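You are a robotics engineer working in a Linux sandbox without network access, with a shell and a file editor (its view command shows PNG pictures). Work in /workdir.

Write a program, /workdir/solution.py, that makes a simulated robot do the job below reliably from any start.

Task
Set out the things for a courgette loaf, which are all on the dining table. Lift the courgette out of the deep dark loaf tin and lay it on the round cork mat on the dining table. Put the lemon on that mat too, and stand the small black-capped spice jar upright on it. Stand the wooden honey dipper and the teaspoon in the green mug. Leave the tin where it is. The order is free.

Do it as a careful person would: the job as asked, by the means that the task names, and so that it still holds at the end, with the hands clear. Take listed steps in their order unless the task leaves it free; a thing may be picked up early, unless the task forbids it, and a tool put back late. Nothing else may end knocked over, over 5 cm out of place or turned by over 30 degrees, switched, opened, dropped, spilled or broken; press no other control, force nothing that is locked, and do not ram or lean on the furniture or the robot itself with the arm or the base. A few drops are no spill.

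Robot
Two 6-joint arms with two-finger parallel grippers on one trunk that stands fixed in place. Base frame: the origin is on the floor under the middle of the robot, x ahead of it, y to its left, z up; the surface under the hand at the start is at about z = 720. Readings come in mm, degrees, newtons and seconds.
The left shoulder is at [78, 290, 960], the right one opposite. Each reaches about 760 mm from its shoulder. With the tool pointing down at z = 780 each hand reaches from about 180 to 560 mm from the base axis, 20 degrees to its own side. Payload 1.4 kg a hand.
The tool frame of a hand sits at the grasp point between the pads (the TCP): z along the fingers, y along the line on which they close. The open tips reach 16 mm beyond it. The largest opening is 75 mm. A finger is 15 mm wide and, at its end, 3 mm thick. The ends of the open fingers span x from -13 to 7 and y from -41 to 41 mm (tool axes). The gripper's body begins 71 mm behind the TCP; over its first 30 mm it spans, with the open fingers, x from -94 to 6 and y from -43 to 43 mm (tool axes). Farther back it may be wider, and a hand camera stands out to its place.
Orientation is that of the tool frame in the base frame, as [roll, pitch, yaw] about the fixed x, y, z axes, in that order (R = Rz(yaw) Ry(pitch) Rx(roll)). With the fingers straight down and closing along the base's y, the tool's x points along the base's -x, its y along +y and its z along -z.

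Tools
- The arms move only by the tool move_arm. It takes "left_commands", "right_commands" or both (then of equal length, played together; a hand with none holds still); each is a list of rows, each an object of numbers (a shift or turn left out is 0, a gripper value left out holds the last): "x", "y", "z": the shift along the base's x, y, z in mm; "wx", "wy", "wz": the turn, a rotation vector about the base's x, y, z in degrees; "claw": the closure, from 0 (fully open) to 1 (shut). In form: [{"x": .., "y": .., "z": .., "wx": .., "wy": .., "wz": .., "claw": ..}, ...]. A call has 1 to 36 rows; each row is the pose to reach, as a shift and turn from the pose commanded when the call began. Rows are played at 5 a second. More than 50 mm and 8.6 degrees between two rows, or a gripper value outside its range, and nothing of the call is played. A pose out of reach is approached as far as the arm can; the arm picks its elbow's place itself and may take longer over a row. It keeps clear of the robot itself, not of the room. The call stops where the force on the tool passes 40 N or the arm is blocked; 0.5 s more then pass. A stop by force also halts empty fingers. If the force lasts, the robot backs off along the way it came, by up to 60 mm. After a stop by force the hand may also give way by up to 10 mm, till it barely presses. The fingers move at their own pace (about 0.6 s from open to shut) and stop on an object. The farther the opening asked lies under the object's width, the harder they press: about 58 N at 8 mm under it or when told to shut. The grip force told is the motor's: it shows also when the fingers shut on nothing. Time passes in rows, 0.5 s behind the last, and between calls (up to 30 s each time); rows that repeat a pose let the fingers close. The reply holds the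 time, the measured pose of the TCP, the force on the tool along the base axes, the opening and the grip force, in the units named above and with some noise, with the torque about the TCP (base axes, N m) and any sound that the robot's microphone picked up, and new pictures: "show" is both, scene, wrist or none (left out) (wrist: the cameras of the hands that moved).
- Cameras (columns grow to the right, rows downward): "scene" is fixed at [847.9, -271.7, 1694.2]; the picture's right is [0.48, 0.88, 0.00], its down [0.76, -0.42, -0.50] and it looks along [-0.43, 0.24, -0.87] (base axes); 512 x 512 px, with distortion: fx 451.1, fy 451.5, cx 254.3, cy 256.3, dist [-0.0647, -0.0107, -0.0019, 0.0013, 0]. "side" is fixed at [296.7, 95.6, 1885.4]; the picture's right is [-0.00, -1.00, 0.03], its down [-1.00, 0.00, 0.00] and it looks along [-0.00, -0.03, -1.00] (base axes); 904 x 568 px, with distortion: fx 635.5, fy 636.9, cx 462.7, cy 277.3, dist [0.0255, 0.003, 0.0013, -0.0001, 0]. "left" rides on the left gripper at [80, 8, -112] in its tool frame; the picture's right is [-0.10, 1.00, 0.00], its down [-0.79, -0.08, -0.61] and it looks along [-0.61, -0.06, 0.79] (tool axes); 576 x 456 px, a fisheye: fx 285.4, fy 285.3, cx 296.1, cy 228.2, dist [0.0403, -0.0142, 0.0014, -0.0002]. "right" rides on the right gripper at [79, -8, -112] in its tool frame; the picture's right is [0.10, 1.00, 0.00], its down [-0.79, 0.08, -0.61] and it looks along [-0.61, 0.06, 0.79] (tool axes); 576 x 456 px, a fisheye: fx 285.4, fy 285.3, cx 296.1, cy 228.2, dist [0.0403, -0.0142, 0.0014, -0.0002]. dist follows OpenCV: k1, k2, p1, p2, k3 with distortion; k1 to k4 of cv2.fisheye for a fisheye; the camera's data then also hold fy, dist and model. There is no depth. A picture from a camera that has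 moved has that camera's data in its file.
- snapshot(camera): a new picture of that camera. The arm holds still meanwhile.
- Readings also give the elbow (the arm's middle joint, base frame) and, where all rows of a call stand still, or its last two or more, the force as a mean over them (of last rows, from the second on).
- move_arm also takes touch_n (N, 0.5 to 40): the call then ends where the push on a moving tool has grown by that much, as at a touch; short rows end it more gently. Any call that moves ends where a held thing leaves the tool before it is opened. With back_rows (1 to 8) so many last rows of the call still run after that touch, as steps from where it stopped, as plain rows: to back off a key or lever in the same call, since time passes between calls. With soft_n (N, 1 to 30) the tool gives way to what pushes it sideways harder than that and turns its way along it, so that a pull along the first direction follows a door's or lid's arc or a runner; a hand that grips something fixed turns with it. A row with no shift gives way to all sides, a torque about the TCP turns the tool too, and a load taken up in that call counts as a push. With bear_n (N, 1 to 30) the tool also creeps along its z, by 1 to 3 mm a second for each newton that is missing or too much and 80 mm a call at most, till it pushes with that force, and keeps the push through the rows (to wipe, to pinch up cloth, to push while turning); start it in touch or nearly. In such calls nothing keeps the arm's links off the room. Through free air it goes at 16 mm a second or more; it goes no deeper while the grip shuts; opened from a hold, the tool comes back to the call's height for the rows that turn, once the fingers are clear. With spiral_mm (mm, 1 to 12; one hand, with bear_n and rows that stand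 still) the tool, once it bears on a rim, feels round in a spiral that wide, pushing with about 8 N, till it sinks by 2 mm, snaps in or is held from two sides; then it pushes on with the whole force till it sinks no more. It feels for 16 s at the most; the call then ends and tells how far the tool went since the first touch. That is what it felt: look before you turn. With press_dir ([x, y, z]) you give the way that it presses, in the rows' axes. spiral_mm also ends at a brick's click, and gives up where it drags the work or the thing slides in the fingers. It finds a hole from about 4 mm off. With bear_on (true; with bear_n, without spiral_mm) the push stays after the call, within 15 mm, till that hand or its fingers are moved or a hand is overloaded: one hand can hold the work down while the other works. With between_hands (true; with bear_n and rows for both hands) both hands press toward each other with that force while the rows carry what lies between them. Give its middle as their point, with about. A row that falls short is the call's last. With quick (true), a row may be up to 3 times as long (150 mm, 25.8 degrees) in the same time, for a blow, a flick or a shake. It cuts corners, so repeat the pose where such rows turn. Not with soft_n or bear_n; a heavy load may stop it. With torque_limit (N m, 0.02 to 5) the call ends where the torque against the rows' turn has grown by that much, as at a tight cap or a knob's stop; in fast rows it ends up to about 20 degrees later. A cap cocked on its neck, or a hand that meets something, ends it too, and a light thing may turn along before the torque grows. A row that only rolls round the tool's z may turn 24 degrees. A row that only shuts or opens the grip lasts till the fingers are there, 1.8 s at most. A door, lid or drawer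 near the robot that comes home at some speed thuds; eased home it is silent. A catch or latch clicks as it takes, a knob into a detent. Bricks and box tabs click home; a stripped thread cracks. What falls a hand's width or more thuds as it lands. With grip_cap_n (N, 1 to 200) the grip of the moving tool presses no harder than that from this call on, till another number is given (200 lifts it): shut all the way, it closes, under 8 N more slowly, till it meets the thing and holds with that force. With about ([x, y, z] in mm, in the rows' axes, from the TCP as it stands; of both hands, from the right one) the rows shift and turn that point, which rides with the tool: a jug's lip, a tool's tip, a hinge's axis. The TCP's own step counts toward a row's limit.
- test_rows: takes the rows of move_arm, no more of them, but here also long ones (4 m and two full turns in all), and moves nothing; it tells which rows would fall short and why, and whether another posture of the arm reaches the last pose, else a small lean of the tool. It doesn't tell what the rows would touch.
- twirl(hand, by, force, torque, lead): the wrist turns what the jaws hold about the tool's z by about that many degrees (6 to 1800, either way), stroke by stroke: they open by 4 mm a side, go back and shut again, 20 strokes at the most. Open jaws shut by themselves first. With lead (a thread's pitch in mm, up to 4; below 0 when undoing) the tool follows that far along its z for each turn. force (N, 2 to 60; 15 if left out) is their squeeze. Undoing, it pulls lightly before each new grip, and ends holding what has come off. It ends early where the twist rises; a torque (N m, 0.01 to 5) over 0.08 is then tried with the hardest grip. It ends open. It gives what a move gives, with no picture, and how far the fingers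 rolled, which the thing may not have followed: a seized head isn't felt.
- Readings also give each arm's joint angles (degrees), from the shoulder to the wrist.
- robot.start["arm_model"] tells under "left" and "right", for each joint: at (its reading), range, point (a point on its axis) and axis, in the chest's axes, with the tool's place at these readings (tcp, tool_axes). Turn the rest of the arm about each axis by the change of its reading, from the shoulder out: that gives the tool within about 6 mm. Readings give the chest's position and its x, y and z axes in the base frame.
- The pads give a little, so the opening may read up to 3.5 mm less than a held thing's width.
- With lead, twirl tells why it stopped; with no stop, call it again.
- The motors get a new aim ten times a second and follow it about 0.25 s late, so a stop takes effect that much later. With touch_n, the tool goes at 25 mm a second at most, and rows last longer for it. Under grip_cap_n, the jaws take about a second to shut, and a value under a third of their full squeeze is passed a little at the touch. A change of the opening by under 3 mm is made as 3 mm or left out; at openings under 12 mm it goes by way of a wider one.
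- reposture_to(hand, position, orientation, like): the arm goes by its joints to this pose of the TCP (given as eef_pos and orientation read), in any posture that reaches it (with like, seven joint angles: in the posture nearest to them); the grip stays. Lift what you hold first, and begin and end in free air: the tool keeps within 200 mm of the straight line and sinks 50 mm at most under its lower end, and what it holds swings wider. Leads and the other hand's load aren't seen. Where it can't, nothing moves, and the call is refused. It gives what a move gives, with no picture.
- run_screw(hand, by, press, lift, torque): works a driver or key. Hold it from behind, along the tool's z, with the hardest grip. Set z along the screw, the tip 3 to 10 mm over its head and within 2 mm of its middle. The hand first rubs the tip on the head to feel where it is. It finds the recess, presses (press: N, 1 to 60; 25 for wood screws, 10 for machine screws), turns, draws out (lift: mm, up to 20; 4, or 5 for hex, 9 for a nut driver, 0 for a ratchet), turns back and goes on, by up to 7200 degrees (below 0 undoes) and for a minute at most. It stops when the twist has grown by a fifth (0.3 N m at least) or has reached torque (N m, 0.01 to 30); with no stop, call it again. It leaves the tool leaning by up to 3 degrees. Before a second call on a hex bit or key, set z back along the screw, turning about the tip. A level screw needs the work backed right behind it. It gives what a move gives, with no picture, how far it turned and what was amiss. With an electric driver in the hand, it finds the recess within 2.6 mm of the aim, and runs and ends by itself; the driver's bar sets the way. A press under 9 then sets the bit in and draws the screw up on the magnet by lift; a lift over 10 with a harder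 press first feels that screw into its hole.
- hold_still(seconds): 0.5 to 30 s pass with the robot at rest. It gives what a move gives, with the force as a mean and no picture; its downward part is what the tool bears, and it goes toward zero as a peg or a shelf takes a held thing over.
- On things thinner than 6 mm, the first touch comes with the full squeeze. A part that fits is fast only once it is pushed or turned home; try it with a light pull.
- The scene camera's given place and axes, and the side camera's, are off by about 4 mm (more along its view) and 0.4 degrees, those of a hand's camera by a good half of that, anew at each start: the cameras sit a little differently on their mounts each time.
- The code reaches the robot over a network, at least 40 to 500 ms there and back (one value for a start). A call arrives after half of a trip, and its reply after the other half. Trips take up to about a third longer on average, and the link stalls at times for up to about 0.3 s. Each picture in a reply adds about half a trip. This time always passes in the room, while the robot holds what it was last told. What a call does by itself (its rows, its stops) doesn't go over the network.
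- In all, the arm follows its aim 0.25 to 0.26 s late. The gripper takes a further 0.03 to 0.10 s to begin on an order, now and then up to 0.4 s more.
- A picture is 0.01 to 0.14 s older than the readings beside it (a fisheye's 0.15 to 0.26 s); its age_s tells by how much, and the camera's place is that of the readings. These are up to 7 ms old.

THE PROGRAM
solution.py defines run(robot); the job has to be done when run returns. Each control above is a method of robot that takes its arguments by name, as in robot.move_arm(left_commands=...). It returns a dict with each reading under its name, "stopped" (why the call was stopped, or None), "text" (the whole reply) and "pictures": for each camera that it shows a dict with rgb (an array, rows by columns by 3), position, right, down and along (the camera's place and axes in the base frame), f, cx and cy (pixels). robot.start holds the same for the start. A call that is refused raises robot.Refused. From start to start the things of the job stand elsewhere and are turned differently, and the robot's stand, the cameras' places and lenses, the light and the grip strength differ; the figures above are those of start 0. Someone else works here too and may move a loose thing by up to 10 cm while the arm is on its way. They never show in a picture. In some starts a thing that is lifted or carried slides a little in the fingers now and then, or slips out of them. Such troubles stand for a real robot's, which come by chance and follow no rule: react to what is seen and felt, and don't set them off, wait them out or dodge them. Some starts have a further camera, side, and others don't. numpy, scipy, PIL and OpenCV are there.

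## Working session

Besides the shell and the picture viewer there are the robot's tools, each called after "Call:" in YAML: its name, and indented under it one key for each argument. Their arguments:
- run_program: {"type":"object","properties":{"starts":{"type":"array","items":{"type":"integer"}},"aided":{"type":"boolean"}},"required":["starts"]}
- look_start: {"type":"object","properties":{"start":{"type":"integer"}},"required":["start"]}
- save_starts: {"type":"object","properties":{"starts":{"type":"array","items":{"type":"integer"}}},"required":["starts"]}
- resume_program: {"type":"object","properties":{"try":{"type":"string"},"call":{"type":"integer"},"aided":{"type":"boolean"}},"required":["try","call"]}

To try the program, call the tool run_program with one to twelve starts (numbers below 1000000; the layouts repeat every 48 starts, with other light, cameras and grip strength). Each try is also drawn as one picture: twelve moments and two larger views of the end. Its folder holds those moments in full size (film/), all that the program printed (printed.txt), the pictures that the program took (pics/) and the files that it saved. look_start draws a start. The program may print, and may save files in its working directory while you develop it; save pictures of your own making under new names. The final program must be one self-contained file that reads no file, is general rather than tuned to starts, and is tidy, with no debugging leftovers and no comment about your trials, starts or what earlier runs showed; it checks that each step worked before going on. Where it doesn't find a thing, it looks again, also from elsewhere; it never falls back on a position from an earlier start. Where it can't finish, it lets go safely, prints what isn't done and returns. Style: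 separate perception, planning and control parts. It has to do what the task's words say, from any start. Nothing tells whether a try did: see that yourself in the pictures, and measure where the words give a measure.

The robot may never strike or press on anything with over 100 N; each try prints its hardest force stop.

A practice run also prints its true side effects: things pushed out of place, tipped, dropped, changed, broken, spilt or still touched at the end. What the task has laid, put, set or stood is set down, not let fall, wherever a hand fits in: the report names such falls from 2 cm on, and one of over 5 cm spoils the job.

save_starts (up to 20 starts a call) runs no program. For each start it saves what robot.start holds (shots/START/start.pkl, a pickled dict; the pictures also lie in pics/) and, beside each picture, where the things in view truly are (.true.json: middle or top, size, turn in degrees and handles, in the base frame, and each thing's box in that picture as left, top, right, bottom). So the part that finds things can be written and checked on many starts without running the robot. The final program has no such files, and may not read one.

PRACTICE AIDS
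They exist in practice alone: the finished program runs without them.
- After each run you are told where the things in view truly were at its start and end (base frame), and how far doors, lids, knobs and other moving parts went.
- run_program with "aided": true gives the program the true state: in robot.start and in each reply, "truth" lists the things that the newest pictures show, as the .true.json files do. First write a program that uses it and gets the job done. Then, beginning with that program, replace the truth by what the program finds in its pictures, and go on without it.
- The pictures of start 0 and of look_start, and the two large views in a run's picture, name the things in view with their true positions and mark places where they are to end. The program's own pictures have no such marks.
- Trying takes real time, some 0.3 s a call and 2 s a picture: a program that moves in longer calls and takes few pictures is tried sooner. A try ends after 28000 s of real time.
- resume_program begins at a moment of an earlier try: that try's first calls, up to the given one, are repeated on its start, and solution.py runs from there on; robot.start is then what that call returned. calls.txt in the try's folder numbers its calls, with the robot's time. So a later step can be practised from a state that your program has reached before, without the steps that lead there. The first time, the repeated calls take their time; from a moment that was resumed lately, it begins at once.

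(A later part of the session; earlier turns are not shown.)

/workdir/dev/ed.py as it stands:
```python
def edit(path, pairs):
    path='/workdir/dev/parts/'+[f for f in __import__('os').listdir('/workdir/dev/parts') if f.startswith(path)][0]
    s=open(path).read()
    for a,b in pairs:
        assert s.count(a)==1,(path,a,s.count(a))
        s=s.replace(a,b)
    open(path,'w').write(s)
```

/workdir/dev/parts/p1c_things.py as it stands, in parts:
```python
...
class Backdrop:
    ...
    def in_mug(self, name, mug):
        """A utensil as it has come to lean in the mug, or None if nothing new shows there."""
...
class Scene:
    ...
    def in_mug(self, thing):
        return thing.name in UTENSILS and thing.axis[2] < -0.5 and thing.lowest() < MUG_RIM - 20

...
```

```bash
cd /workdir/dev; cp -r parts parts_before_022; python3 - <<'E'
from ed import edit
edit('p0',[("JOINT_LOW = np.array([-145.0, -85.0, 27.0,","JOINT_LOW = np.array([-145.0, -85.0, 38.0,")])
edit('p1c_th',[("""        others = [other for name, other in self.things.items() if name not in (thing.name, "mat", *self.doubted)]
""","""        others = [other for name, other in self.things.items()
                  if name not in (thing.name, "mat", *self.doubted) and not self.in_mug(other)]
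""")])
E
./build.sh dev; cat tp.py; cat parts/z_log.py
```

```text
  2465  14132 123237 /workdir/solution.py
import sys,time
from common import *
src=open('parts/p0_geometry.py').read()+open('parts/p2_planning.py').read()
exec(src)
np.set_printoptions(precision=0,suppress=True,linewidth=200)
NAMES={'courgette':'courgette','lemon':'lemon','honey dipper':'dipper','teaspoon':'spoon'}
class Sc:
    looks=0
    def __init__(s,t):
        s.things={}
        for k,n in NAMES.items(): s.things[n]=lying(n,t[k]['centre'],t[k]['yaw'],724 if n=='courgette' else 720)
        c=np.array(t['loaf tin']['centre']); s.things['tin']=lying('tin',c,-90.)
        s.tc=c[:2]+[359,-110]
        s.things['orange']=standing('orange',c[:2]+[330,-60])
        s.things['mat']=standing('mat',t['round place mat']['centre']); s.things['jar']=standing('jar',t['jar of cinnamon']['centre'])
        m=t['stoneware mug']; s.things['mug']=standing('mug',np.array(m['centre'])-19.5*heading(m['yaw']),m['yaw'])
    def in_tin(s,t): return (np.abs((t.centre-s.things['tin'].centre)@s.things['tin'].frame().R)[:2]<[115,55]).all()
    def support(s,t): return 724 if s.in_tin(t) else 726 if length((t.centre-s.things['mat'].centre)[:2])<180 else 720
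    def edge_room(s,xy): return 567-length(xy-s.tc)
if __name__=='__main__':
  for s in eval(sys.argv[1]):
    sc=Sc(truth(s)); line='%2d'%s; t0=time.time()
    for n,side in (('courgette','right'),('lemon','right'),('jar','right'),('spoon','left'),('dipper','left')):
      for h in (side,'left' if side=='right' else 'right'):
        P=Planner(NOMINAL[h],np.zeros(6),sc); th=sc.things[n]; G=P.grasps(th)
        g,sp,c=P.pick_and_place(th,G,P.goal_spots(th))
        if g is None: line+=' | %s%s NONE g%d %.1f'%(n[:3],h[0],len(G),G.cost.min(initial=99)); continue
        a=g.hold.R[0]; skew=np.degrees(np.arcsin(g.tool.R[:,1]@th.axis))
        line+=' | %s %4.1f(%4.1f)'%(n[:3],c,g.cost)
        if abs(skew)>10: line+=' SK%.0f'%skew
        if n in UTENSILS: line+=' a%4.0f s%3.0f'%(np.degrees(np.arctan2(a[0],a[2])),g.hold.p[0])
        sc.things[n]=Thing.at(n,sp.frame)
        if n in UTENSILS:
            m=sc.things['mug'].centre; d=-unit(sp.frame.R[:,0]*[1,1,0]); ax=-unit(Z+.5*d); tip=m*[1,1,0]+728*Z-12*d
            sc.things[n]=Thing(n,tip-70*ax,ax,np.cross(Z,d))
        break
    print(line,'%.0fs'%(time.time()-t0),flush=True)


import pickle, time, functools, traceback
np.set_printoptions(precision=1, suppress=True, linewidth=200)
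_plain_run, _plain_view, _LOG = run, Job.view, []
_TRUTH, _CALLS, _START, _LINES, _JOB, _NEW = [None, 0], [], [None], [], [None], {}
_NAMES = {'courgette': 'courgette', 'round place mat': 'mat', 'lemon': 'lemon', 'jar of cinnamon': 'jar', 'honey dipper': 'dipper',
          'stoneware mug': 'mug', 'teaspoon': 'spoon', 'loaf tin': 'tin', 'orange': 'orange'}


def _log(*words, loud=False):
    line = f'c{_TRUTH[1]} v{len(_LOG) - 1} ' + ' '.join(str(round(w, 1) if isinstance(w, float) else w) for w in words)
    _LINES.append(line)
    if loud:
        print(line[:160])


def _logged_view(self, name):
    _JOB[0] = self
    view, checked = _plain_view(self, name)
    camera = view.camera
    _LOG.append(dict(name=name, rgb=camera.rgb, p=camera.pose.p, R=camera.pose.R, focal=camera.focal, middle=camera.middle, dist=camera.dist,
                     fisheye=camera.fisheye, hidden=np.packbits(view.hidden), truth=_TRUTH[0], look=self.scene.looks, call=_TRUTH[1],
                     mat=self.calibration.part('mat').copy(), table=self.calibration.part('table').copy(), registered=_NEW.pop('registered', None),
                     things={n: dict(vars(t)) for n, t in self.scene.things.items()}, doubted=set(self.scene.doubted), unseen=set(self.scene.unseen),
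                     arms={s: dict(q=a.joints, base=self.calibration.part((s, 'base')).copy(), opening=a.opening,
                                   load=a.load and dict(vars(a.load))) for s, a in self.arms.items()}))
    _NEW.update({_NAMES[t['name']]: (len(_LOG), t) for t in _TRUTH[0] or []})
    return view, checked


Job.view = _logged_view


def _after(cls, name, report):
    plain = getattr(cls, name)

    @functools.wraps(plain)
    def hooked(self, *a, **k):
        result = plain(self, *a, **k)
        report(self, result, *a, **k)
        return result
    setattr(cls, name, hooked)


def _true(name):
    """The newest truth in the calibration's frame."""
    if name in _NEW and _NEW[name][0] >= len(_LOG) - 1:
        t = _NEW[name][1]
        mat = [t for t in _START[0]['truth'] if 'mat' in t['name']][0]['centre'][:2]
        return t, np.array(t['centre']) + np.append(_JOB[0].calibration.part('mat') - mat, 0)
    return None, None


def _load_report(job, _, arm):
    t, centre = _true(arm.load.name)
    th = arm.load.moved(arm.tool)
    _log('  load', arm.load.name, arm.load.centre, arm.load.axis * 100, 'width', arm.opening, 'z', th.lowest(), th.highest(),
         *(('| off', (centre - th.centre) @ arm.tool.R, 'yaw', t['yaw'], float(azimuth(th.axis)), 'tilt', t['tilt'],
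            float(np.degrees(np.arcsin(th.axis[2]))), t['foot_top_z']) if t else ()))


def _things_report(job, _, *names):
    words = []
    for name, th in job.scene.things.items():
        t, centre = _true(name)
        if t and name != 'mat':
            off = centre - th.centre - (19.5 * heading(t['yaw']) if name == 'mug' else 0)
            yaw = 0 if name in ('jar', 'orange') else float(t['yaw'] - azimuth(th.across if name == 'mug' else th.axis) + 180) % 360 - 180
            if name in ('tin', 'lemon'):
                yaw = (yaw + 90) % 180 - 90
            if name in ('lemon',):
                off = off + 3.5 * heading(t['yaw'])
            if job.scene.in_mug(th):
                words += [name + '(mug)', off, round(yaw)] if length(off) > 10 else []
            elif length(off) > 4 or abs(yaw) > 5:
                words += [name, off, round(yaw)]
    _log('  look', *names, *(('doubted', sorted(job.scene.doubted)) if job.scene.doubted else ()), *(('unseen', sorted(job.scene.unseen)) if job.scene.unseen else ()), *words)


_after(Calibration, 'register', lambda c, ok, *a: _NEW.update(registered=ok) or ok or _log('  no registration'))
_after(Arm, 'settle', lambda arm, _, goal, *a: _log('  miss', goal.p - arm.tool.p))
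_after(Arm, 'land', lambda arm, ok, goal: _log('  landed', ok, arm.tool.p - goal.p, arm.reply[arm.side + '_contact_force']))
_after(Arm, 'grip', lambda arm, *a, **k: _log('  gripped', arm.opening, arm.reply[arm.side + '_finger_force']))
_after(Job, 'visit', lambda job, _, arm, target, *a, **k: _log('  visit', arm.side, target))
_after(Job, 'survey', _things_report)
_after(Job, 'stand_in_mug', lambda job, _, arm, spot: _log('  stood', arm.load.moved(arm.tool).centre - spot.frame.p, arm.reply[arm.side + '_contact_force']))
_after(Planner, 'pick_and_place', lambda p, r, thing, g, s: _log(thing.name, p.linkage.side, 'grasps', len(g), 'spots', len(s), 'cost', float(r[2]),
       *(() if r[0] is None else ('hold', r[0].hold.p, 'axis', r[0].hold.R[0] * 100, 'open', float(r[0].opening)))))
_after(Planner, 'drag', lambda p, d, thing: _log(thing.name, p.linkage.side, 'drag', *(('none',) if d is None else (float(d.cost), d.hold.p, d.hold.R[0] * 100, d.lift))))
_after(Planner, 'place', lambda p, r, load, q, s: _log('  place', len(s), *(('none',) if r is None else (r.frame.p, r.frame.R[:, 0] * 100))))
_after(Job, 'check_load', _load_report)
def _seat_report(b, new, load, tool):
    t, centre = _true(load.name)
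    _log('  in hand', 'unchanged' if new is load else '', 'head moved', new.ends()[1] - load.ends()[1], *(('err', (centre - load.moved(tool).centre) @ tool.R, '->', (centre - new.moved(tool).centre) @ tool.R) if t else ()))
_after(Backdrop, 'in_hand', _seat_report)
_after(Backdrop, 'in_mug', lambda b, th, name, mug: _log('  in mug', name, th and th.axis * 100, *((_true(name)[1] - th.centre,) if th and _true(name)[0] else ())))
_after(Job, 'look', _things_report)
Setback.__init__ = lambda self, why: (Exception.__init__(self, why), _log('SETBACK', why, loud=True))[0]


class _Spy:
    def __init__(self, robot):
        self._robot = robot

    def __getattr__(self, key):
        value = getattr(self._robot, key)
        if key not in ('snapshot', 'move_arm', 'hold_still'):
            return value

        def call(**arguments):
            reply = value(**arguments)
            _TRUTH[1] += 1
            _CALLS.append((key, arguments, {k: ({c: {a: b for a, b in p.items() if a != 'rgb'} for c, p in v.items()} if k == 'pictures' and v else v) for k, v in reply.items()}))
            if key == 'snapshot':
                _TRUTH[0] = reply.get('truth')
            for line in reply.get('text', '').splitlines():
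                if key != 'snapshot' and not line.startswith(('left', 'right', 'time_s', 'chest', 'truth')):
                    _log('  says', line[:300])
            return reply
        return call


def run(robot):
    began = time.process_time()
    _START[0] = robot.start
    try:
        _plain_run(_Spy(robot))
    except Exception:
        _log(traceback.format_exc())
        print(traceback.format_exc()[-400:])
    finally:
        print('calls', _TRUTH[1], 'views', len(_LOG), 'cpu', round(time.process_time() - began))
        open('log.txt', 'w').write('\n'.join(_LINES) + '\n')
        pickle.dump((robot.start, _CALLS), open('calls.pkl', 'wb'))
        pickle.dump(_LOG, open('views.pkl', 'wb'))
```

```bash
cd /workdir/dev; cat parts/p1a_calibration.py parts/p1b_masks.py
```

```text
# ----------------------------------------------------------------------------
# Perception: where the cameras and the hands truly are
# ----------------------------------------------------------------------------

TABLE_RADIUS = 567.0
PATCH = 16


def blur(image, sigma):
    return cv2.GaussianBlur(image, (0, 0), sigma)


def grown(mask, pixels):
    """The mask widened, or narrowed if pixels is negative."""
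    kernel = np.ones((2 * abs(pixels) + 1,) * 2, np.uint8)
    return (cv2.dilate if pixels > 0 else cv2.erode)(mask.astype(np.uint8), kernel) > 0


def sample(image, pixels):
    flat = np.asarray(pixels, np.float32).reshape(-1, pixels.shape[-2], 2)
    if not flat.size:
        return np.zeros(pixels.shape[:-1], np.float32)
    return cv2.remap(np.asarray(image, np.float32), flat, None, cv2.INTER_LINEAR).reshape(pixels.shape[:-1])


def masked_blur(image, mask, sigma):
    weight = mask.astype(np.float32)
    return blur(image * weight, sigma) / (blur(weight, sigma) + 1e-4)


def log_grey(rgb):
    return np.log(rgb.astype(np.float32).mean(-1) + 5)


def log_colours(rgb, sigma):
    """Brightness, red against green and blue against green, as logarithms."""
    logs = np.log(blur(rgb.astype(np.float32), sigma) + 5)
    return np.stack([logs.mean(-1), logs[..., 0] - logs[..., 1], logs[..., 2] - logs[..., 1]], -1)


def bare_marble(rgb, table):
    """Those of the table's pixels that show nothing but its top, and their colour."""
    colours = log_colours(rgb, 1.0)
    if table.sum() < 200:
        return np.zeros_like(table), np.array([4.8, 0.0, 0.03])
    light = colours[..., 0]
    white = np.median(colours[table & (light >= np.median(light[table]))], 0)
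    smooth = np.abs(blur(light, 0.7) - blur(light, 2.0)) < 0.035
    bare = table & smooth & (length(colours[..., 1:] - white[1:]) < 0.09) & (light > white[0] - 0.9)
    return grown(grown(bare, -3), 2), white


def texture(grey, mask, sigma):
    """The fine pattern within the mask, brought to an even contrast."""
    pattern = (masked_blur(grey, mask, sigma) - masked_blur(grey, mask, 7)) * mask
    return pattern / np.sqrt(blur(pattern * pattern, 10) + 0.006 ** 2)


def find_disc(camera, inside, radius, z):
    """The centre of the level disc that covers a mask best, refined on the picture's edges."""
    x, y = np.meshgrid(np.arange(-400.0, 1800, 8), np.arange(-1200.0, 1200, 8))
    pixels = camera.project(np.stack([x, y, np.full_like(x, z)], -1))
    votes = (2 * sample(inside, pixels) - 1) * camera.shows(pixels)
    span = 8 * np.arange(-(radius // 8) - 6, radius // 8 + 7)
    away = np.hypot(*np.meshgrid(span, span))
    kernel = np.where(away < radius, 1.0, np.where(away < radius + 45, -1.5, 0.0))
    best = cv2.filter2D(votes, -1, kernel, borderType=cv2.BORDER_CONSTANT).argmax()
    centres = np.column_stack(grid(x.flat[best] + np.arange(-24, 25, 2), y.flat[best] + np.arange(-24, 25, 2), [0]))
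    rim, normals = circle((0, 0), radius, z, 150)
    inner, outer = (camera.project(centres[:, None] + rim + side * normals) for side in (-4, 4))
    grey = blur(log_grey(camera.rgb), 1.5)
    step = np.abs(sample(grey, inner) - sample(grey, outer)) * camera.shows(inner) * camera.shows(outer)
    return centres[np.minimum(step, 0.25).sum(-1).argmax(), :2]


def find_mat_and_table(camera):
    """The middle of the round patch of cork, and that of the round top on which it lies."""
    colours = log_colours(camera.rgb, 2.0)
    warmth = colours[..., 1] - colours[..., 2]
    warmth = warmth - np.percentile(warmth, 15)
    mat = find_disc(camera, (warmth > 0.22) & (warmth < 0.7), MAT_RADIUS - 3, MAT_Z)
    from_mat = length(camera.on_plane(camera.pixels(), MAT_Z)[..., :2] - mat)
    white = bare_marble(camera.rgb, (from_mat > MAT_RADIUS + 10) & (from_mat < MAT_RADIUS + 50))[1]
    marble = (length(colours[..., 1:] - white[1:]) < 0.055) & (colours[..., 0] > white[0] - 0.5)
    return mat, find_disc(camera, marble | (from_mat < MAT_RADIUS + 10), TABLE_RADIUS, TABLE_Z)


class Calibration:
    """A Kalman filter for the errors of the arms' readings and of the cameras' places.

    The scene camera's picture serves as a map of the table top. Each picture
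    of a hand's camera is matched to that map, by the pattern of the marble and
    the cork and by the rims of the table and the mat."""

    ARM_SPREADS = {"offset": [1.0, 1.2, 1.5, 3.5, 2.5, 2.5], "gain": [0.3] * 6,
                   "sag": [0.01, 0.1, 0.2, 0.6, 0.5, 0.4], "wander": [0.1, 0.1, 0.12, 0.25, 0.25, 0.3],
                   "base": [11, 9, 8, 0.5, 1.1, 0.2], "mount": [2.0, 2.0, 2.4, 0.22, 0.22, 0.22]}
    USUAL_JOINTS = np.array([0.0, 20.0, 100.0, 30.0, 0.0, 0.0])

    def __init__(self):
        spreads = {"scene": [4, 4, 6, 0.4, 0.4, 0.4], "table": [8, 8, 8], "mat": [6, 6]}
        spreads.update({(side, part): spread for side in SIDE for part, spread in self.ARM_SPREADS.items()})
        ends = np.cumsum([len(spread) for spread in spreads.values()])
        self.slots = {key: np.arange(end - len(spread), end) for (key, spread), end in zip(spreads.items(), ends)}
        self.state = np.zeros(ends[-1])
        self.covariance = np.diag(np.concatenate(list(spreads.values())) ** 2)
        self.load = dict.fromkeys(SIDE, 0.0)
        self.last_joints = dict.fromkeys(SIDE, self.USUAL_JOINTS)
        self.map = None

    def part(self, key, state=None):
        return (self.state if state is None else state)[self.slots[key]]

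    def _likeness(self, side, q):
        return np.exp(-(length(q - self.last_joints[side]) / 40) ** 2)

    def _error_terms(self, side, q):
        return {"offset": 1.0, "gain": (q - self.USUAL_JOINTS) / 50, "wander": self._likeness(side, q),
                "sag": NOMINAL[side].torques(q, self.load[side])}

    def joint_error(self, side, q):
        """What has to be added to the joints' readings."""
        return sum(term * self.part((side, name)) for name, term in self._error_terms(side, q).items())

    def linkage(self, side, state=None):
        return Linkage(side, self.part((side, "base"), state))

    def scene_camera(self, camera, state=None):
        return camera.at(camera.pose.nudged(self.part("scene", state)))

    def hand_camera(self, side, camera, q, state=None, terms=None):
        terms = terms or self._error_terms(side, q)
        error = sum(term * self.part((side, name), state) for name, term in terms.items())
        return camera.at(self.linkage(side, state).tool(q + error) * self.mounted(side, camera, q, state).pose)

    def mounted(self, side, camera, q, state=None):
        """A hand's camera in the frame of its tool."""
        given = NOMINAL[side].tool(q).inverse() * camera.pose
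        return camera.at(given.nudged(self.part((side, "mount"), state)))

    def edge_room(self, xy):
        table = self.part("table")
        return table[2] - length(xy - table[:2])

    def ground(self, camera, state=None):
        """For each pixel, the point of the table or the mat behind it, and masks of these two."""
        pixels = camera.pixels()
        rays = camera.rays(pixels)
        step = rays / np.minimum(rays[..., 2:], -1e-3)
        points, cork = (camera.pose.p + step * (z - camera.pose.p[2]) for z in (TABLE_Z, MAT_Z))
        from_mat = length(cork[..., :2] - self.part("mat", state))
        seen = camera.shows(pixels) & (rays[..., 2] < -0.25) & ~behind_beam(camera.pose.p, points)
        mat = seen & (from_mat < MAT_RADIUS - 20)
        table = seen & (from_mat > MAT_RADIUS + 8) & (self.edge_room(points[..., :2]) > 10)
        points[mat] = cork[mat]
        return points, table, mat

    def take_map(self, camera, hidden):
        """Finds the table and the mat in the scene camera's picture and keeps it as the map."""
        mat, table = find_mat_and_table(camera)
        self.state[self.slots["table"]] = [*table, TABLE_RADIUS]
        self.state[self.slots["mat"]] = mat
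        self._filter(lambda state: self.scene_camera(camera, state), hidden, ["scene"])
        _, table, mat = self.ground(self.scene_camera(camera))
        self.map = camera, log_grey(camera.rgb), (bare_marble(camera.rgb, table & ~hidden)[0] | mat) & ~hidden

    def register(self, side, camera, q, hidden):
        """Learns from a picture of a hand's camera. Tells whether it matched the map."""
        wander, kept = self.slots[side, "wander"], 0.9 * self._likeness(side, q)
        self.state[wander] *= kept
        self.covariance[wander] *= kept
        self.covariance[:, wander] *= kept
        self.covariance[wander, wander] += (1 - kept ** 2) * np.square(self.ARM_SPREADS["wander"])
        self.last_joints[side] = q
        terms = self._error_terms(side, q)
        scale = np.clip((camera.pose.p[2] - TABLE_Z) / 330, 0.4, 1)
        camera = camera.reduced(scale)
        hidden = cv2.resize(hidden.astype(np.float32), None, fx=scale, fy=scale, interpolation=cv2.INTER_AREA) > 0
        return self._filter(lambda state: self.hand_camera(side, camera, q, state, terms), hidden,
                            ["scene"] + [(side, part) for part in self.ARM_SPREADS])

    def _rims(self, state, eye):
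        """Points on the rims of the table and the mat and on the beam's front edges, with their normals."""
        table = self.part("table", state)
        beam = BEAM_CENTRE + BEAM_HALF * np.column_stack(grid([1], np.linspace(-0.95, 0.95, 30), [-1, 1]))
        mat, outward = circle(self.part("mat", state), MAT_RADIUS, MAT_Z, 60)
        mat[:, 2] -= 3 + 3 * np.tanh(dot(eye - mat, outward) / 30)
        rims = circle(table, table[2], TABLE_Z, 240), (mat, outward), (beam, np.tile(X, (len(beam), 1)))
        return np.vstack([rim[0] for rim in rims]), np.vstack([rim[1] for rim in rims])

    def _rim_cues(self, camera, state, hidden, reach):
        """Which points of the rims are in view, their normals in the picture, and
        how strong an edge lies at each step along these."""
        points, outward = self._rims(state, camera.pose.p)
        pixels = camera.project(points)
        tangents = unit(camera.project(points + np.cross(Z, outward)) - pixels)
        covered = (sample(grown(hidden, 3), pixels) > 0) | behind_beam(camera.pose.p, points)
        shown = np.flatnonzero(camera.shows(pixels, 6) & ~covered)
        normals = tangents[shown, ::-1] * [1, -1]
        grey = blur(camera.rgb.astype(np.float32).mean(-1), 0.8 + reach / 30)
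        profile = sample(grey, pixels[shown, None] + np.arange(-reach - 1, reach + 2)[:, None] * normals[:, None])
        return shown, normals, np.abs(profile[:, 2:] - profile[:, :-2]) / (profile.mean(-1, keepdims=True) + 5)

    def _patch_cues(self, camera, state, hidden, reach):
        """Patches of the map (pixel and height), the directions in which each has a
        pattern, and how well it matches the picture at each shift."""
        patches, firmness, scores = [], [], []
        if self.map is not None:
            map_camera, map_grey, map_mask = self.map
            points, table, mat = self.ground(camera, state)
            source = self.scene_camera(map_camera, state).project(points)
            known = (sample(map_mask, source) > 0.99) & (table | mat)
            bare, white = bare_marble(camera.rgb, grown(table | mat, reach) & ~hidden)
            warmth = (log_colours(camera.rgb, 1.5) - white) @ np.array([0, 1, -1])
            bare |= grown((warmth > 0.15) & (warmth < 0.6) & grown(mat, reach) & ~hidden, -4)
            margin = PATCH + reach
            expected = np.pad(texture(sample(map_grey, source), known, 1.0), PATCH)
            seen = np.pad(texture(log_grey(camera.rgb), bare, 1.5), margin)
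            step = 8 + len(hidden) // 38
            for row, column in 8 + step * np.argwhere((known & bare)[8::step, 8::step]):
                patch = expected[row:row + 2 * PATCH + 1, column:column + 2 * PATCH + 1]
                if (patch * patch).mean() > 0.2:
                    window = seen[row:row + 2 * margin + 1, column:column + 2 * margin + 1]
                    scores.append(cv2.matchTemplate(window, patch, cv2.TM_CCORR) / patch.size)
                    slopes = np.reshape(np.gradient(patch)[::-1], (2, -1))
                    tensor = slopes @ slopes.T
                    firmness.append(np.linalg.cholesky(2 * tensor / np.trace(tensor) + 1e-6 * np.eye(2)).T)
                    patches.append([*source[row, column], points[row, column, 2]])
        return (np.reshape(patches, (-1, 3)), np.reshape(firmness, (-1, 2, 2)),
                np.reshape(scores, (-1, 2 * reach + 1, 2 * reach + 1)))

    def _pixel_slopes(self, camera_for, state, slots, rims, patches):
        """How the rim points and the patches move in the picture with each value of the state."""
        def pixels(state):
            camera = camera_for(state)
            points = self._rims(state, camera.pose.p)[0][rims]
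            if len(patches):
                on_table = self.scene_camera(self.map[0], state).on_plane(patches[:, :2], patches[:, 2])
                points = np.vstack([points, on_table])
            return camera.project(points)

        middle = pixels(state)
        slopes = np.zeros(middle.shape + state.shape)
        for slot in slots:
            slopes[..., slot] = (pixels(state + 0.01 * (np.arange(len(state)) == slot)) - middle) / 0.01
        return slopes[:len(rims)], slopes[len(rims):]

    def _modes(self, slopes):
        """The six likely changes of the state that move the picture most."""
        root = np.linalg.cholesky(self.covariance)
        return root @ np.linalg.svd(slopes.reshape(-1, len(root)) @ root, full_matrices=False)[2][:6].T

    def _search(self, rim_slopes, edges, patch_slopes, scores, reach):
        """The change of the state under which most cues agree, by guided random sampling."""
        modes = self._modes(np.vstack([rim_slopes, patch_slopes.reshape(-1, len(self.state))]))
        edges = 0.4 * np.minimum(edges / 0.08, 1)
        random, mean, covariance = np.random.default_rng(0), np.zeros(6), 1.3 * np.eye(6)
        for count in [5000] + [1200] * 7:
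            draws = random.multivariate_normal(mean, covariance, count)
            along, shifts = (np.clip(np.rint(slopes @ modes @ draws.T).astype(int) + reach, 0, 2 * reach)
                             for slopes in (rim_slopes, patch_slopes))
            value = (np.take_along_axis(edges, along, 1).sum(0) - 0.3 * dot(draws, draws)
                     + scores[np.arange(len(scores))[:, None], shifts[:, 1], shifts[:, 0]].sum(0))
            best = draws[np.argsort(-value)[:60]]
            mean, covariance = best[:15].mean(0), 1.5 * np.cov(best.T)
        return modes @ best[0]

    def _filter(self, camera_for, hidden, parts):
        slots = np.concatenate([self.slots[key] for key in parts + ["table", "mat"]])
        state, information = self.state, np.linalg.inv(self.covariance)
        rims = self._rim_cues(camera_for(state), state, hidden, 1)[0]
        slopes = self._pixel_slopes(camera_for, state, slots, rims, np.zeros((0, 3)))[0]
        spread = np.sqrt(dot(slopes @ self.covariance, slopes).sum(-1))
        first = int(np.clip(2.5 * np.median(spread), 5, 48)) if len(rims) else 8
        for reach in [first, 6, 4] if first > 8 else [first, 4]:
            camera = camera_for(state)
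            rims, normals, edges = self._rim_cues(camera, state, hidden, reach)
            patches, firmness, scores = self._patch_cues(camera, state, hidden, reach)
            if len(rims) + 2 * len(patches) < 20:
                return False
            rim_slopes, patch_slopes = self._pixel_slopes(camera_for, state, slots, rims, patches)
            rim_slopes = np.einsum("ni,nik->nk", normals, rim_slopes)
            if reach > 8:
                state = state + self._search(rim_slopes, edges, patch_slopes, scores, reach)
                continue
            rim_shifts, rim_found = peaks(edges, 0.05)
            patch_shifts, patch_found = peaks(scores, 0.15)
            slopes = np.vstack([rim_slopes[rim_found], *(firmness @ patch_slopes)[patch_found]])
            shifts = np.append(rim_shifts[rim_found], apply(firmness, patch_shifts[:, ::-1])[patch_found])
            shifts, misses = shifts + slopes @ (state - self.state), shifts
            for scale in (3.0, 2.0, 1.2, 1.0, 1.0):
                weighted = slopes.T / (1 + (misses / scale) ** 2) / 2.0 ** 2
                covariance = np.linalg.inv(information + weighted @ slopes)
                change = covariance @ weighted @ shifts
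                misses = shifts - slopes @ change
            state = self.state + change
        agreeing = (np.abs(misses) < 1.2).sum()
        if agreeing < max(0.4 * (len(rims) + 2 * len(patches)), 50 if first > 20 else 15):
            return False
        self.state, self.covariance = state, (covariance + covariance.T) / 2
        return True


def peaks(scores, least):
    """For each row or square of scores, where its peak lies from its middle, and whether it has one."""
    count, shape = len(scores), np.array(scores.shape[1:])
    best = np.column_stack(np.unravel_index(scores.reshape(count, shape.prod()).argmax(1), shape))
    inner = np.clip(best, 1, shape - 2)

    def at(places):
        return scores[(np.arange(count), *places.T)]

    fine = [(at(inner - step) - at(inner + step)) / (2 * (at(inner - step) + at(inner + step)) - 4 * at(inner) - 1e-9)
            for step in np.eye(len(shape), dtype=int)]
    return inner + np.column_stack(fine) - shape // 2, (best == inner).all(1) & (at(best) > least)


def fill(mask, pixels, value=1):
    """Fills the convex hull of the pixels."""
    corners = np.rint(np.clip(pixels, -2000, 2000) * 16).astype(np.int32).reshape(-1, 2)
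    cv2.fillConvexPoly(mask, cv2.convexHull(corners), value, cv2.LINE_8, 4)


def hand_mask(mounted, opening):
    """What its own hand hides from a camera, given in the tool's frame."""
    mask = np.zeros(mounted.rgb.shape[:2], np.uint8)
    for sign in (-1, 1):
        sections = mounted.project(finger_corners(opening, sign))
        for pair in zip(sections, sections[1:]):
            fill(mask, np.array(pair))
    mask[int(mounted.project(np.array([6.0, 0.0, -56.0]))[1]):] = 1
    return grown(mask, 4)


def arms_mask(camera, arms):
    """What the arms (linkage, joints and opening) hide from a camera."""
    mask = np.zeros(camera.rgb.shape[:2], np.uint8)
    for linkage, q, opening in arms:
        elbow, wrist, tool = linkage.frames(q)
        centres, radii = linkage.balls(q)
        links = np.vstack([np.linspace(linkage.base.p, elbow, 6), np.linspace(elbow, wrist.p, 6)])
        centres, radii = np.vstack([centres, links]), np.append(radii, [55.0] * len(links))
        sizes = camera.focal[0] * radii / np.maximum((centres - camera.pose.p) @ camera.pose.R[:, 2], 60)
        for pixel, size in zip(np.clip(camera.project(centres), -2000, 2000), sizes):
            cv2.circle(mask, (round(pixel[0]), round(pixel[1])), int(size) + 2, 1, -1)
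        for sign in (-1, 1):
            fill(mask, camera.project(tool.place(finger_corners(opening, sign).reshape(-1, 3))))
    return grown(mask, 1)
```

```bash
cd /workdir/dev; (python3 tp.py "range(0,24)" > tp_a.txt 2>&1 &) ; timeout 560 python3 tp.py "range(24,48)" > tp_b.txt 2>&1; sleep 5; cat tp_a.txt tp_b.txt | cut -c1-220
```

```text
 0 | cou  3.4( 2.8) | lem 16.4(15.8) SK33 | jar  0.2( 0.0) | spol NONE g0 99.0 | spor NONE g0 99.0 | dip  0.7( 0.1) a  90 s-33 6s
 1 | cou  3.6( 3.2) | lem  1.8( 1.4) | jar  0.6( 0.3) | spo  6.0( 4.9) a  58 s-32 | dip  6.9( 2.1) SK27 a  85 s-23 4s
 2 | cou  3.4( 3.0) | lem  4.8( 4.4) SK16 | jar  0.4( 0.1) | spo  1.4( 1.0) a  81 s-28 | dip  4.0( 0.2) a  82 s-37 4s
 3 | cou  3.6( 3.2) | lem  0.7( 0.4) | jar  0.6( 0.4) | spo  1.4( 0.3) a  94 s-24 | dip 12.9( 5.1) a 112 s-21 3s
 4 | cou  3.6( 3.2) | lem  0.8( 0.4) | jar  0.7( 0.3) | spo  0.7( 0.3) a  72 s-30 | dip  4.9( 0.7) a 111 s-33 3s
 5 | cou  4.4( 3.7) | lem  0.9( 0.4) | jar  1.1( 0.5) | spo  1.3( 0.3) a  94 s-24 | dip  4.1( 0.7) a  98 s-30 4s
 6 | cou  4.2( 3.6) | lem  1.2( 0.8) | jar  0.5( 0.1) | spo  8.2( 7.3) SK12 a  93 s-34 | dip  4.3( 0.3) a  81 s-33 4s
 7 | cou  3.6( 3.2) | lem  0.8( 0.4) | jar  0.6( 0.3) | spo  1.0( 0.4) a  71 s-27 | dip  8.1( 2.4) a 116 s-41 3s
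 8 | cou  7.0( 6.4) | lem  0.7( 0.3) | jar  1.5( 1.2) | spo  0.9( 0.4) a  66 s-25 | dip  6.7( 2.4) a -64 s-50 3s
 9 | cou  5.9( 5.3) | lem  1.4( 1.0) | jar  0.7( 0.4) | spo  2.5( 1.9) a  58 s-39 | dip  6.4( 1.9) a -72 s-39 3s
10 | cou  3.4( 3.0) | lem  0.8( 0.5) | jar  0.2( 0.0) | spo  9.8( 8.3) SK-42 a  81 s-19 | dip  5.7( 1.4) SK21 a 108 s-29 4s
11 | cou  5.4( 5.0) | lem  0.8( 0.4) | jar  0.7( 0.4) | spo  0.8( 0.1) a  81 s-24 | dip  6.4( 1.9) a -72 s-51 3s
12 | cou  5.4( 5.0) | lem  0.8( 0.4) | jar  2.6( 2.0) | spo  5.9( 5.4) SK-25 a  67 s-33 | dip  5.0( 0.7) a 110 s-42 3s
13 | cou  3.6( 3.2) | lem  0.7( 0.4) | jar  0.5( 0.2) | spo 10.1( 9.0) SK-47 a  90 s-24 | dip  3.9( 0.3) a 101 s-32 3s
14 | cou  5.4( 5.0) | lem  0.7( 0.3) | jar  0.3( 0.1) | spo  0.9( 0.6) a  66 s-31 | dip  4.4( 0.2) a 100 s-30 3s
15 | cou  3.8( 3.3) | lem  2.4( 2.1) | jar  0.4( 0.1) | spo  2.6( 1.9) SK-13 a  85 s-28 | dip  4.6( 0.2) a 100 s-30 4s
16 | cou  5.4( 5.0) | lem  0.8( 0.4) | jar  0.9( 0.7) | spo  0.7( 0.3) a  72 s-30 | dip  6.1( 1.9) a -72 s-51 4s
17 | cou  3.8( 3.3) | lem  1.0( 0.5) | jar  0.2( 0.0) | spo  5.2( 4.9) a  69 s-39 | dip  6.1( 0.5) a 109 s-24 4s
18 | cou  3.8( 3.3) | lem  8.5( 7.9) SK-19 | jar  0.3( 0.1) | spo  6.4( 5.2) a  96 s-23 | dip  4.9( 0.7) a  65 s-44 4s
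19 | cou  3.8( 3.3) | lem  0.8( 0.4) | jar  0.9( 0.5) | spo  1.0( 0.3) a  69 s-25 | dip  3.7( 0.2) a  87 s-38 3s
20 | cou  5.9( 5.3) | lem  1.7( 1.4) | jar  0.7( 0.5) | spo  0.9( 0.6) a  60 s-33 | dip  4.3( 0.2) a  95 s-34 4s
21 | cou  3.8( 3.3) | lem  8.3( 7.9) SK12 | jar  0.3( 0.0) | spo  5.2( 3.1) SK-12 a  86 s-15 | dip  6.3( 1.0) a 104 s-26 4s
22 | cou  5.4( 5.0) | lem  0.8( 0.4) | jar  1.7( 1.0) | spo  0.8( 0.4) a  62 s-28 | dip  6.2( 1.7) a -76 s-41 4s
23 | cou  3.8( 3.3) | lem  0.7( 0.4) | jar  1.1( 0.8) | spo  1.7( 1.0) a  86 s-27 | dip  4.0( 0.4) a  97 s-37 3s
24 | cou  3.8( 3.3) | lem  1.0( 0.6) | jar  1.9( 0.9) | spo  1.7( 1.3) a  72 s-28 | dip  7.6( 2.3) a -73 s-58 4s
25 | cou  3.8( 3.3) | lem  0.7( 0.4) | jar  0.3( 0.0) | spo  3.3( 2.4) SK-18 a  72 s-18 | dip  5.2( 1.0) a 108 s-27 3s
26 | cou  4.2( 3.6) | lem  9.6( 9.2) SK13 | jar  0.5( 0.1) | spo 13.0(12.7) SK-12 a  57 s-44 | dip 10.4( 6.3) SK18 a -66 s-30 4s
27 | cou  3.8( 3.3) | lem  0.7( 0.4) | jar  0.2( 0.0) | spo  0.9( 0.3) a  66 s-25 | dip  6.8( 2.3) a -67 s-59 3s
28 | cou  3.8( 3.3) | lem  2.1( 1.6) | jar  0.8( 0.4) | spol NONE g500 6.9 | spor NONE g348 2.0 | dip  3.3( 2.3) a -67 s-59 5s
29 | cou  5.9( 5.3) | lem  0.7( 0.4) | jar  0.5( 0.1) | spo  4.3( 3.3) SK25 a  88 s-22 | dip  5.9( 1.4) a 104 s-20 4s
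30 | cou  7.2( 6.7) | lem  0.9( 0.4) | jar  6.0( 5.2) | spo  1.1( 0.7) a  65 s-36 | dipl NONE g130 0.9 | dipr NONE g0 99.0 4s
31 | cou  7.0( 6.4) | lem  0.7( 0.4) | jar  0.9( 0.5) | spo  0.7( 0.3) a  67 s-31 | dip  5.1( 1.2) a  65 s-44 3s
32 | cou  3.4( 3.0) | lem  0.7( 0.4) | jar  0.5( 0.2) | spo  3.9( 2.6) SK12 a  81 s -4 | dip  4.0( 0.1) a  85 s-27 4s
33 | cou  5.4( 5.0) | lem  0.7( 0.4) | jar  1.3( 0.8) | spo  0.8( 0.1) a  81 s-24 | dip  5.0( 0.5) a 103 s-23 3s
34 | cou  5.9( 5.3) | lem  0.7( 0.4) | jar  1.1( 0.6) | spo  1.1( 0.1) a  85 s-23 | dip  4.4( 0.3) a  88 s-32 3s
35 | cou  3.4( 3.0) | lem  0.7( 0.3) | jar  0.3( 0.1) | spo  2.5( 0.9) a 107 s-18 | dip  5.7( 2.1) a -68 s-50 4s
36 | cou  5.4( 5.0) | lem  0.7( 0.4) | jar  0.8( 0.4) | spo  2.2( 0.6) a 100 s-26 | dip  7.5( 2.3) a 111 s-28 3s
37 | cou  3.6( 3.2) | lem  0.8( 0.4) | jar  0.7( 0.2) | spo  1.4( 0.5) a  71 s-27 | dip  4.0( 0.4) a  66 s-40 4s
38 | cou  3.4( 3.0) | lem  1.2( 0.8) | jar  0.3( 0.0) | spo  9.0( 2.2) a -78 s-35 | dip  3.6( 0.2) a  93 s-34 3s
39 | cou  3.8( 3.3) | lem  0.7( 0.4) | jar  0.2( 0.0) | spo  7.5( 6.8) a  56 s-37 | dip  5.6( 2.0) a -66 s-40 3s
40 | cou  3.4( 3.0) | lem  0.9( 0.4) | jar  0.7( 0.3) | spo  0.7( 0.3) a  65 s-26 | dip  4.0( 0.1) a  88 s-32 3s
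41 | cou  4.4( 3.7) | lem  0.9( 0.4) | jar  0.7( 0.2) | spo  7.9( 6.4) SK-30 a  93 s-31 | dip  4.2( 0.2) a 106 s-23 3s
42 | cou  3.4( 3.0) | lem  0.9( 0.5) | jar  0.4( 0.1) | spo  0.9( 0.3) a  72 s-30 | dip  6.0( 1.9) a  87 s-22 4s
43 | cou  5.9( 5.3) | lem  2.1( 1.7) | jar  0.7( 0.3) | spo  0.6( 0.2) a  71 s-27 | dip  5.8( 1.9) a 104 s-39 4s
44 | cou  3.6( 3.2) | lem  0.8( 0.4) | jar  2.3( 1.6) | spo  0.8( 0.1) a  81 s-24 | dip  4.8( 0.6) a  65 s-44 3s
45 | cou  3.8( 3.3) | lem  0.8( 0.4) | jar  0.8( 0.4) | spo  0.8( 0.3) a  65 s-26 | dip  3.9( 0.4) a  72 s-34 3s
46 | cou  5.9( 5.3) | lem  0.7( 0.4) | jar  0.8( 0.4) | spo  0.8( 0.3) a  67 s-31 | dip  4.0( 0.3) a  67 s-35 3s
47 | cou  3.8( 3.3) | lem  1.0( 0.6) | jar  0.5( 0.1) | spo  4.8( 3.3) a  99 s-22 | dip  6.2( 2.1) a -77 s-57 4s
```

```bash
cd /workdir/dev; sed -i "s/('spoon','left'),('dipper','left')/('dipper','left'),('spoon','left')/" tp.py; sed -i "s/^np.set_printoptions/if len(sys.argv)>2: JOINT_LOW[2]=float(sys.argv[2])\nnp.set_printoptions/" tp.py; (python3 tp.py "range(48)" 27 > tp_a.txt 2>&1 &) ; timeout 560 python3 tp.py "range(48)" 38 > tp_b.txt 2>&1; sleep 8; grep NONE tp_a.txt | cut -c1-220; echo; grep NONE tp_b.txt | cut -c1-220; echo; paste <(sed 's/.*| dip/dip/' tp_a.txt | cut -c1-90 | awk '{printf "%-90s\n",$0}') <(sed 's/.*| dip/dip/' tp_b.txt| cut -c1-90) | cat -n | awk '{$1=$1-1; print}' | cut -c1-200
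```

```text
 0 | cou  3.5( 2.9) | lem 16.4(15.8) SK33 | jar  0.2( 0.0) | dip  0.7( 0.1) a  90 s-33 | spol NONE g0 99.0 | spor NONE g0 99.0 7s
28 | cou  3.7( 3.2) | lem  2.1( 1.6) | jar  0.8( 0.1) | dip  2.9( 2.3) a -60 s-44 | spol NONE g500 6.9 | spor NONE g345 2.0 5s
30 | cou  6.6( 6.1) | lem  0.9( 0.4) | jar  3.7( 3.0) | dipl NONE g154 0.9 | dipr NONE g0 99.0 | spo  1.1( 0.7) a  65 s-36 4s

 0 | cou  3.4( 2.8) | lem 16.4(15.8) SK33 | jar  0.2( 0.0) | dip  0.7( 0.1) a  90 s-33 | spol NONE g0 99.0 | spor NONE g0 99.0 7s
28 | cou  3.8( 3.3) | lem  2.1( 1.6) | jar  0.8( 0.4) | dip  3.3( 2.3) a -67 s-59 | spol NONE g500 6.9 | spor NONE g348 2.0 5s
30 | cou  7.2( 6.7) | lem  0.9( 0.4) | jar  6.0( 5.2) | dipl NONE g130 0.9 | dipr NONE g0 99.0 | spo  1.1( 0.7) a  65 s-36 4s

0 dip 0.7( 0.1) a 90 s-33 | spol NONE g0 99.0 | spor NONE g0 99.0 7s dip 0.7( 0.1) a 90 s-33 | spol NONE g0 99.0 | spor NONE g0 99.0 7s
1 dip 3.3( 1.4) SK21 a 108 s-29 | spo 8.9( 3.3) a -75 s-37 4s dip 3.2( 2.1) SK27 a 85 s-23 | spo 9.9( 3.7) a -64 s-33 4s
2 dip 0.6( 0.2) a 82 s-28 | spo 5.0( 0.9) a 86 s-27 4s dip 0.7( 0.2) a 85 s-32 | spo 5.0( 0.9) a 86 s-27 4s
3 dip 9.2( 4.3) a 117 s-40 | spo 5.2( 0.6) a 92 s-29 3s dip 10.5( 5.1) a 112 s-21 | spo 5.2( 0.6) a 92 s-29 3s
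4 dip 1.5( 0.4) a 109 s-24 | spo 4.5( 0.3) a 83 s-28 4s dip 1.5( 0.4) a 109 s-24 | spo 4.5( 0.3) a 83 s-28 4s
5 dip 0.8( 0.2) a 100 s-30 | spo 5.1( 0.3) a 88 s-28 4s dip 0.8( 0.2) a 100 s-30 | spo 5.1( 0.6) a 90 s-30 4s
6 dip 0.7( 0.1) a 90 s-33 | spo 11.6( 7.1) a 94 s-33 5s dip 0.7( 0.1) a 90 s-33 | spo 11.6( 7.1) a 94 s-33 4s
7 dip 3.5( 1.5) a 112 s-30 | spo 4.5( 0.3) a 89 s-26 4s dip 5.6( 2.4) a 116 s-41 | spo 4.5( 0.3) a 83 s-28 4s
8 dip 3.4( 2.4) a -65 s-54 | spo 4.7( 0.4) a 66 s-31 4s dip 3.8( 2.4) a -65 s-54 | spo 4.7( 0.4) a 66 s-31 4s
9 dip 2.9( 2.1) a -73 s-48 | spo 6.0( 1.9) a 58 s-39 4s dip 2.9( 2.1) a -73 s-48 | spo 6.0( 1.9) a 58 s-39 4s
10 dip 2.7( 1.5) a 104 s-39 | spo 13.9( 8.4) SK34 a -44 s-31 4s dip 2.7( 1.5) a 104 s-39 | spo 13.9( 8.4) SK34 a -44 s-31 4s
11 dip 3.5( 2.1) a -68 s-50 | spo 4.9( 0.3) a 90 s-29 4s dip 3.5( 2.4) a -74 s-57 | spo 4.7( 0.3) a 89 s-26 4s
12 dip 1.4( 0.8) a 107 s-41 | spo 9.7( 2.5) a -78 s-32 3s dip 1.6( 0.5) a 106 s-25 | spo 10.1( 5.4) SK-25 a 67 s-33 3s
13 dip 0.6( 0.2) a 93 s-34 | spo 12.6( 2.0) a -62 s-33 3s dip 0.6( 0.2) a 100 s-30 | spo 12.9( 2.0) a -62 s-33 3s
14 dip 1.0( 0.2) a 100 s-30 | spo 4.9( 0.7) a 64 s-35 4s dip 1.0( 0.2) a 100 s-30 | spo 4.9( 0.7) a 64 s-35 4s
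15 dip 0.8( 0.2) a 95 s-34 | spo 6.4( 2.0) SK-13 a 86 s-24 4s dip 1.1( 0.4) a 93 s-34 | spo 6.4( 1.9) SK-13 a 85 s-28 4s
16 dip 3.1( 2.1) a -77 s-57 | spo 4.4( 0.3) a 72 s-30 4s dip 3.2( 2.1) a -77 s-57 | spo 4.4( 0.3) a 72 s-30 4s
17 dip 2.0( 0.2) a 106 s-23 | spo 9.0( 5.0) a 69 s-38 5s dip 2.0( 0.2) a 106 s-23 | spo 9.0( 5.0) a 69 s-38 4s
18 dip 1.7( 0.7) a 65 s-44 | spo 10.2( 5.2) a 96 s-23 4s dip 1.8( 0.7) a 65 s-44 | spo 9.9( 5.2) a 96 s-23 4s
19 dip 0.4( 0.3) a 68 s-27 | spo 4.7( 0.4) a 78 s-29 4s dip 0.4( 0.3) a 68 s-27 | spo 4.7( 0.4) a 78 s-29 4s
20 dip 1.3( 0.2) a 93 s-34 | spo 5.1( 0.9) a 65 s-36 4s dip 1.1( 0.2) a 95 s-34 | spo 5.1( 0.9) a 65 s-36 4s
21 dip 2.5( 1.1) a 107 s-42 | spo 9.3( 3.4) SK-14 a 69 s -2 4s dip 1.8( 0.3) a 106 s-25 | spo 9.3( 3.4) SK-14 a 69 s -2 5s
22 dip 3.2( 2.2) a -73 s-36 | spo 4.9( 0.9) a 67 s-38 4s dip 3.8( 1.9) a -76 s-37 | spo 4.9( 0.9) a 67 s-38 4s
23 dip 0.6( 0.2) a 95 s-39 | spo 5.3( 1.1) a 64 s-35 4s dip 0.7( 0.2) a 100 s-30 | spo 5.3( 1.1) a 64 s-35 4s
24 dip 4.8( 2.1) a -77 s-42 | spo 5.4( 1.0) a 78 s-26 4s dip 5.3( 2.3) a -73 s-58 | spo 5.1( 1.0) a 86 s-27 4s
25 dip 1.4( 0.4) a 109 s-24 | spo 7.0( 2.3) SK-18 a 72 s-19 4s dip 2.2( 1.0) a 108 s-27 | spo 7.1( 2.4) SK-18 a 72 s-18 4s
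26 dip 7.1( 3.9) SK-22 a 80 s -5 | spo 16.4(12.7) SK-12 a 57 s-44 4s dip 7.1( 3.9) SK-22 a 80 s -5 | spo 16.4(12.7) SK-12 a 57 s-44 4s
27 dip 3.4( 2.3) a -66 s-57 | spo 4.7( 0.4) a 90 s-29 3s dip 3.6( 2.3) a -71 s-58 | spo 4.7( 0.1) a 91 s-20 3s
28 dip 2.9( 2.3) a -60 s-44 | spol NONE g500 6.9 | spor NONE g345 2.0 5s dip 3.3( 2.3) a -67 s-59 | spol NONE g500 6.9 | spor NONE g348 2.0 5s
29 dip 2.6( 1.2) a 104 s-20 | spo 7.7( 3.0) SK28 a 88 s-22 4s dip 2.8( 1.5) a 110 s-34 | spo 7.7( 3.0) SK28 a 88 s-22 4s
30 dipr NONE g0 99.0 | spo 1.1( 0.7) a 65 s-36 4s dipr NONE g0 99.0 | spo 1.1( 0.7) a 65 s-36 4s
31 dip 2.0( 1.2) a 65 s-44 | spo 4.4( 0.3) a 78 s-29 3s dip 2.0( 1.2) a 65 s-44 | spo 4.4( 0.3) a 78 s-29 3s
32 dip 0.5( 0.2) a 82 s-28 | spo 7.4( 3.1) SK12 a 95 s-28 4s dip 0.6( 0.2) a 85 s-32 | spo 7.4( 3.1) SK12 a 95 s-28 4s
33 dip 1.6( 0.4) a 103 s-26 | spo 4.7( 0.4) a 72 s-31 3s dip 2.0( 0.3) a 108 s-20 | spo 4.7( 0.3) a 72 s-30 3s
34 dip 0.7( 0.2) a 82 s-20 | spo 5.0( 0.7) a 71 s-27 4s dip 0.9( 0.2) a 93 s-34 | spo 4.8( 0.5) a 82 s-29 4s
35 dip 2.8( 2.1) a -65 s-44 | spo 6.1( 1.5) SK19 a 94 s-22 4s dip 3.1( 2.3) a -67 s-52 | spo 6.7( 2.2) SK24 a 98 s-29 4s
36 dip 3.6( 0.9) a 111 s-28 | spo 6.4( 1.2) a 88 s-18 4s dip 4.6( 2.9) a 114 s-40 | spo 6.4( 1.2) a 88 s-18 3s
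37 dip 0.7( 0.4) a 72 s-34 | spo 5.6( 0.5) a 71 s-27 4s dip 0.8( 0.5) a 65 s-30 | spo 5.6( 0.5) a 71 s-27 4s
38 dip 0.4( 0.2) a 82 s-28 | spo 9.6( 2.1) a -78 s-35 4s dip 0.4( 0.2) a 82 s-28 | spo 11.2( 2.2) a -78 s-35 4s
39 dip 2.7( 2.1) a -65 s-44 | spo 11.4( 6.8) a 56 s-37 4s dip 2.8( 2.1) a -73 s-48 | spo 11.3( 6.8) a 56 s-37 4s
40 dip 0.6( 0.2) a 100 s-30 | spo 4.6( 0.5) a 74 s-30 4s dip 0.6( 0.2) a 100 s-30 | spo 4.6( 0.5) a 74 s-30 4s
41 dip 1.4( 0.4) a 104 s-26 | spo 11.9( 6.4) SK-30 a 93 s-31 4s dip 1.7( 0.5) a 103 s-23 | spo 11.5( 6.4) SK-30 a 93 s-31 4s
42 dip 2.4( 2.0) a 88 s-25 | spo 4.6( 0.3) a 84 s-29 4s dip 2.4( 2.0) a 88 s-25 | spo 4.6( 0.3) a 84 s-29 4s
43 dip 2.1( 1.2) a 110 s-42 | spo 4.2( 0.3) a 72 s-30 4s dip 2.1( 1.2) a 110 s-42 | spo 4.2( 0.3) a 72 s-30 4s
44 dip 1.4( 1.0) a 71 s-47 | spo 4.5( 0.3) a 78 s-29 4s dip 1.4( 1.0) a 71 s-47 | spo 5.0( 0.3) a 84 s-29 4s
45 dip 0.6( 0.3) a 65 s-30 | spo 4.5( 0.4) a 61 s-33 4s dip 0.6( 0.3) a 65 s-30 | spo 4.5( 0.4) a 61 s-33 4s
46 dip 0.5( 0.2) a 82 s-28 | spo 4.6( 0.5) a 65 s-31 4s dip 0.5( 0.2) a 82 s-28 | spo 4.6( 0.5) a 65 s-31 4s
47 dip 3.0( 1.7) a -76 s-41 | spo 8.1( 2.8) a 100 s-26 5s dip 3.0( 2.1) a -77 s-57 | spo 8.6( 3.5) a 99 s-27 4s
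```

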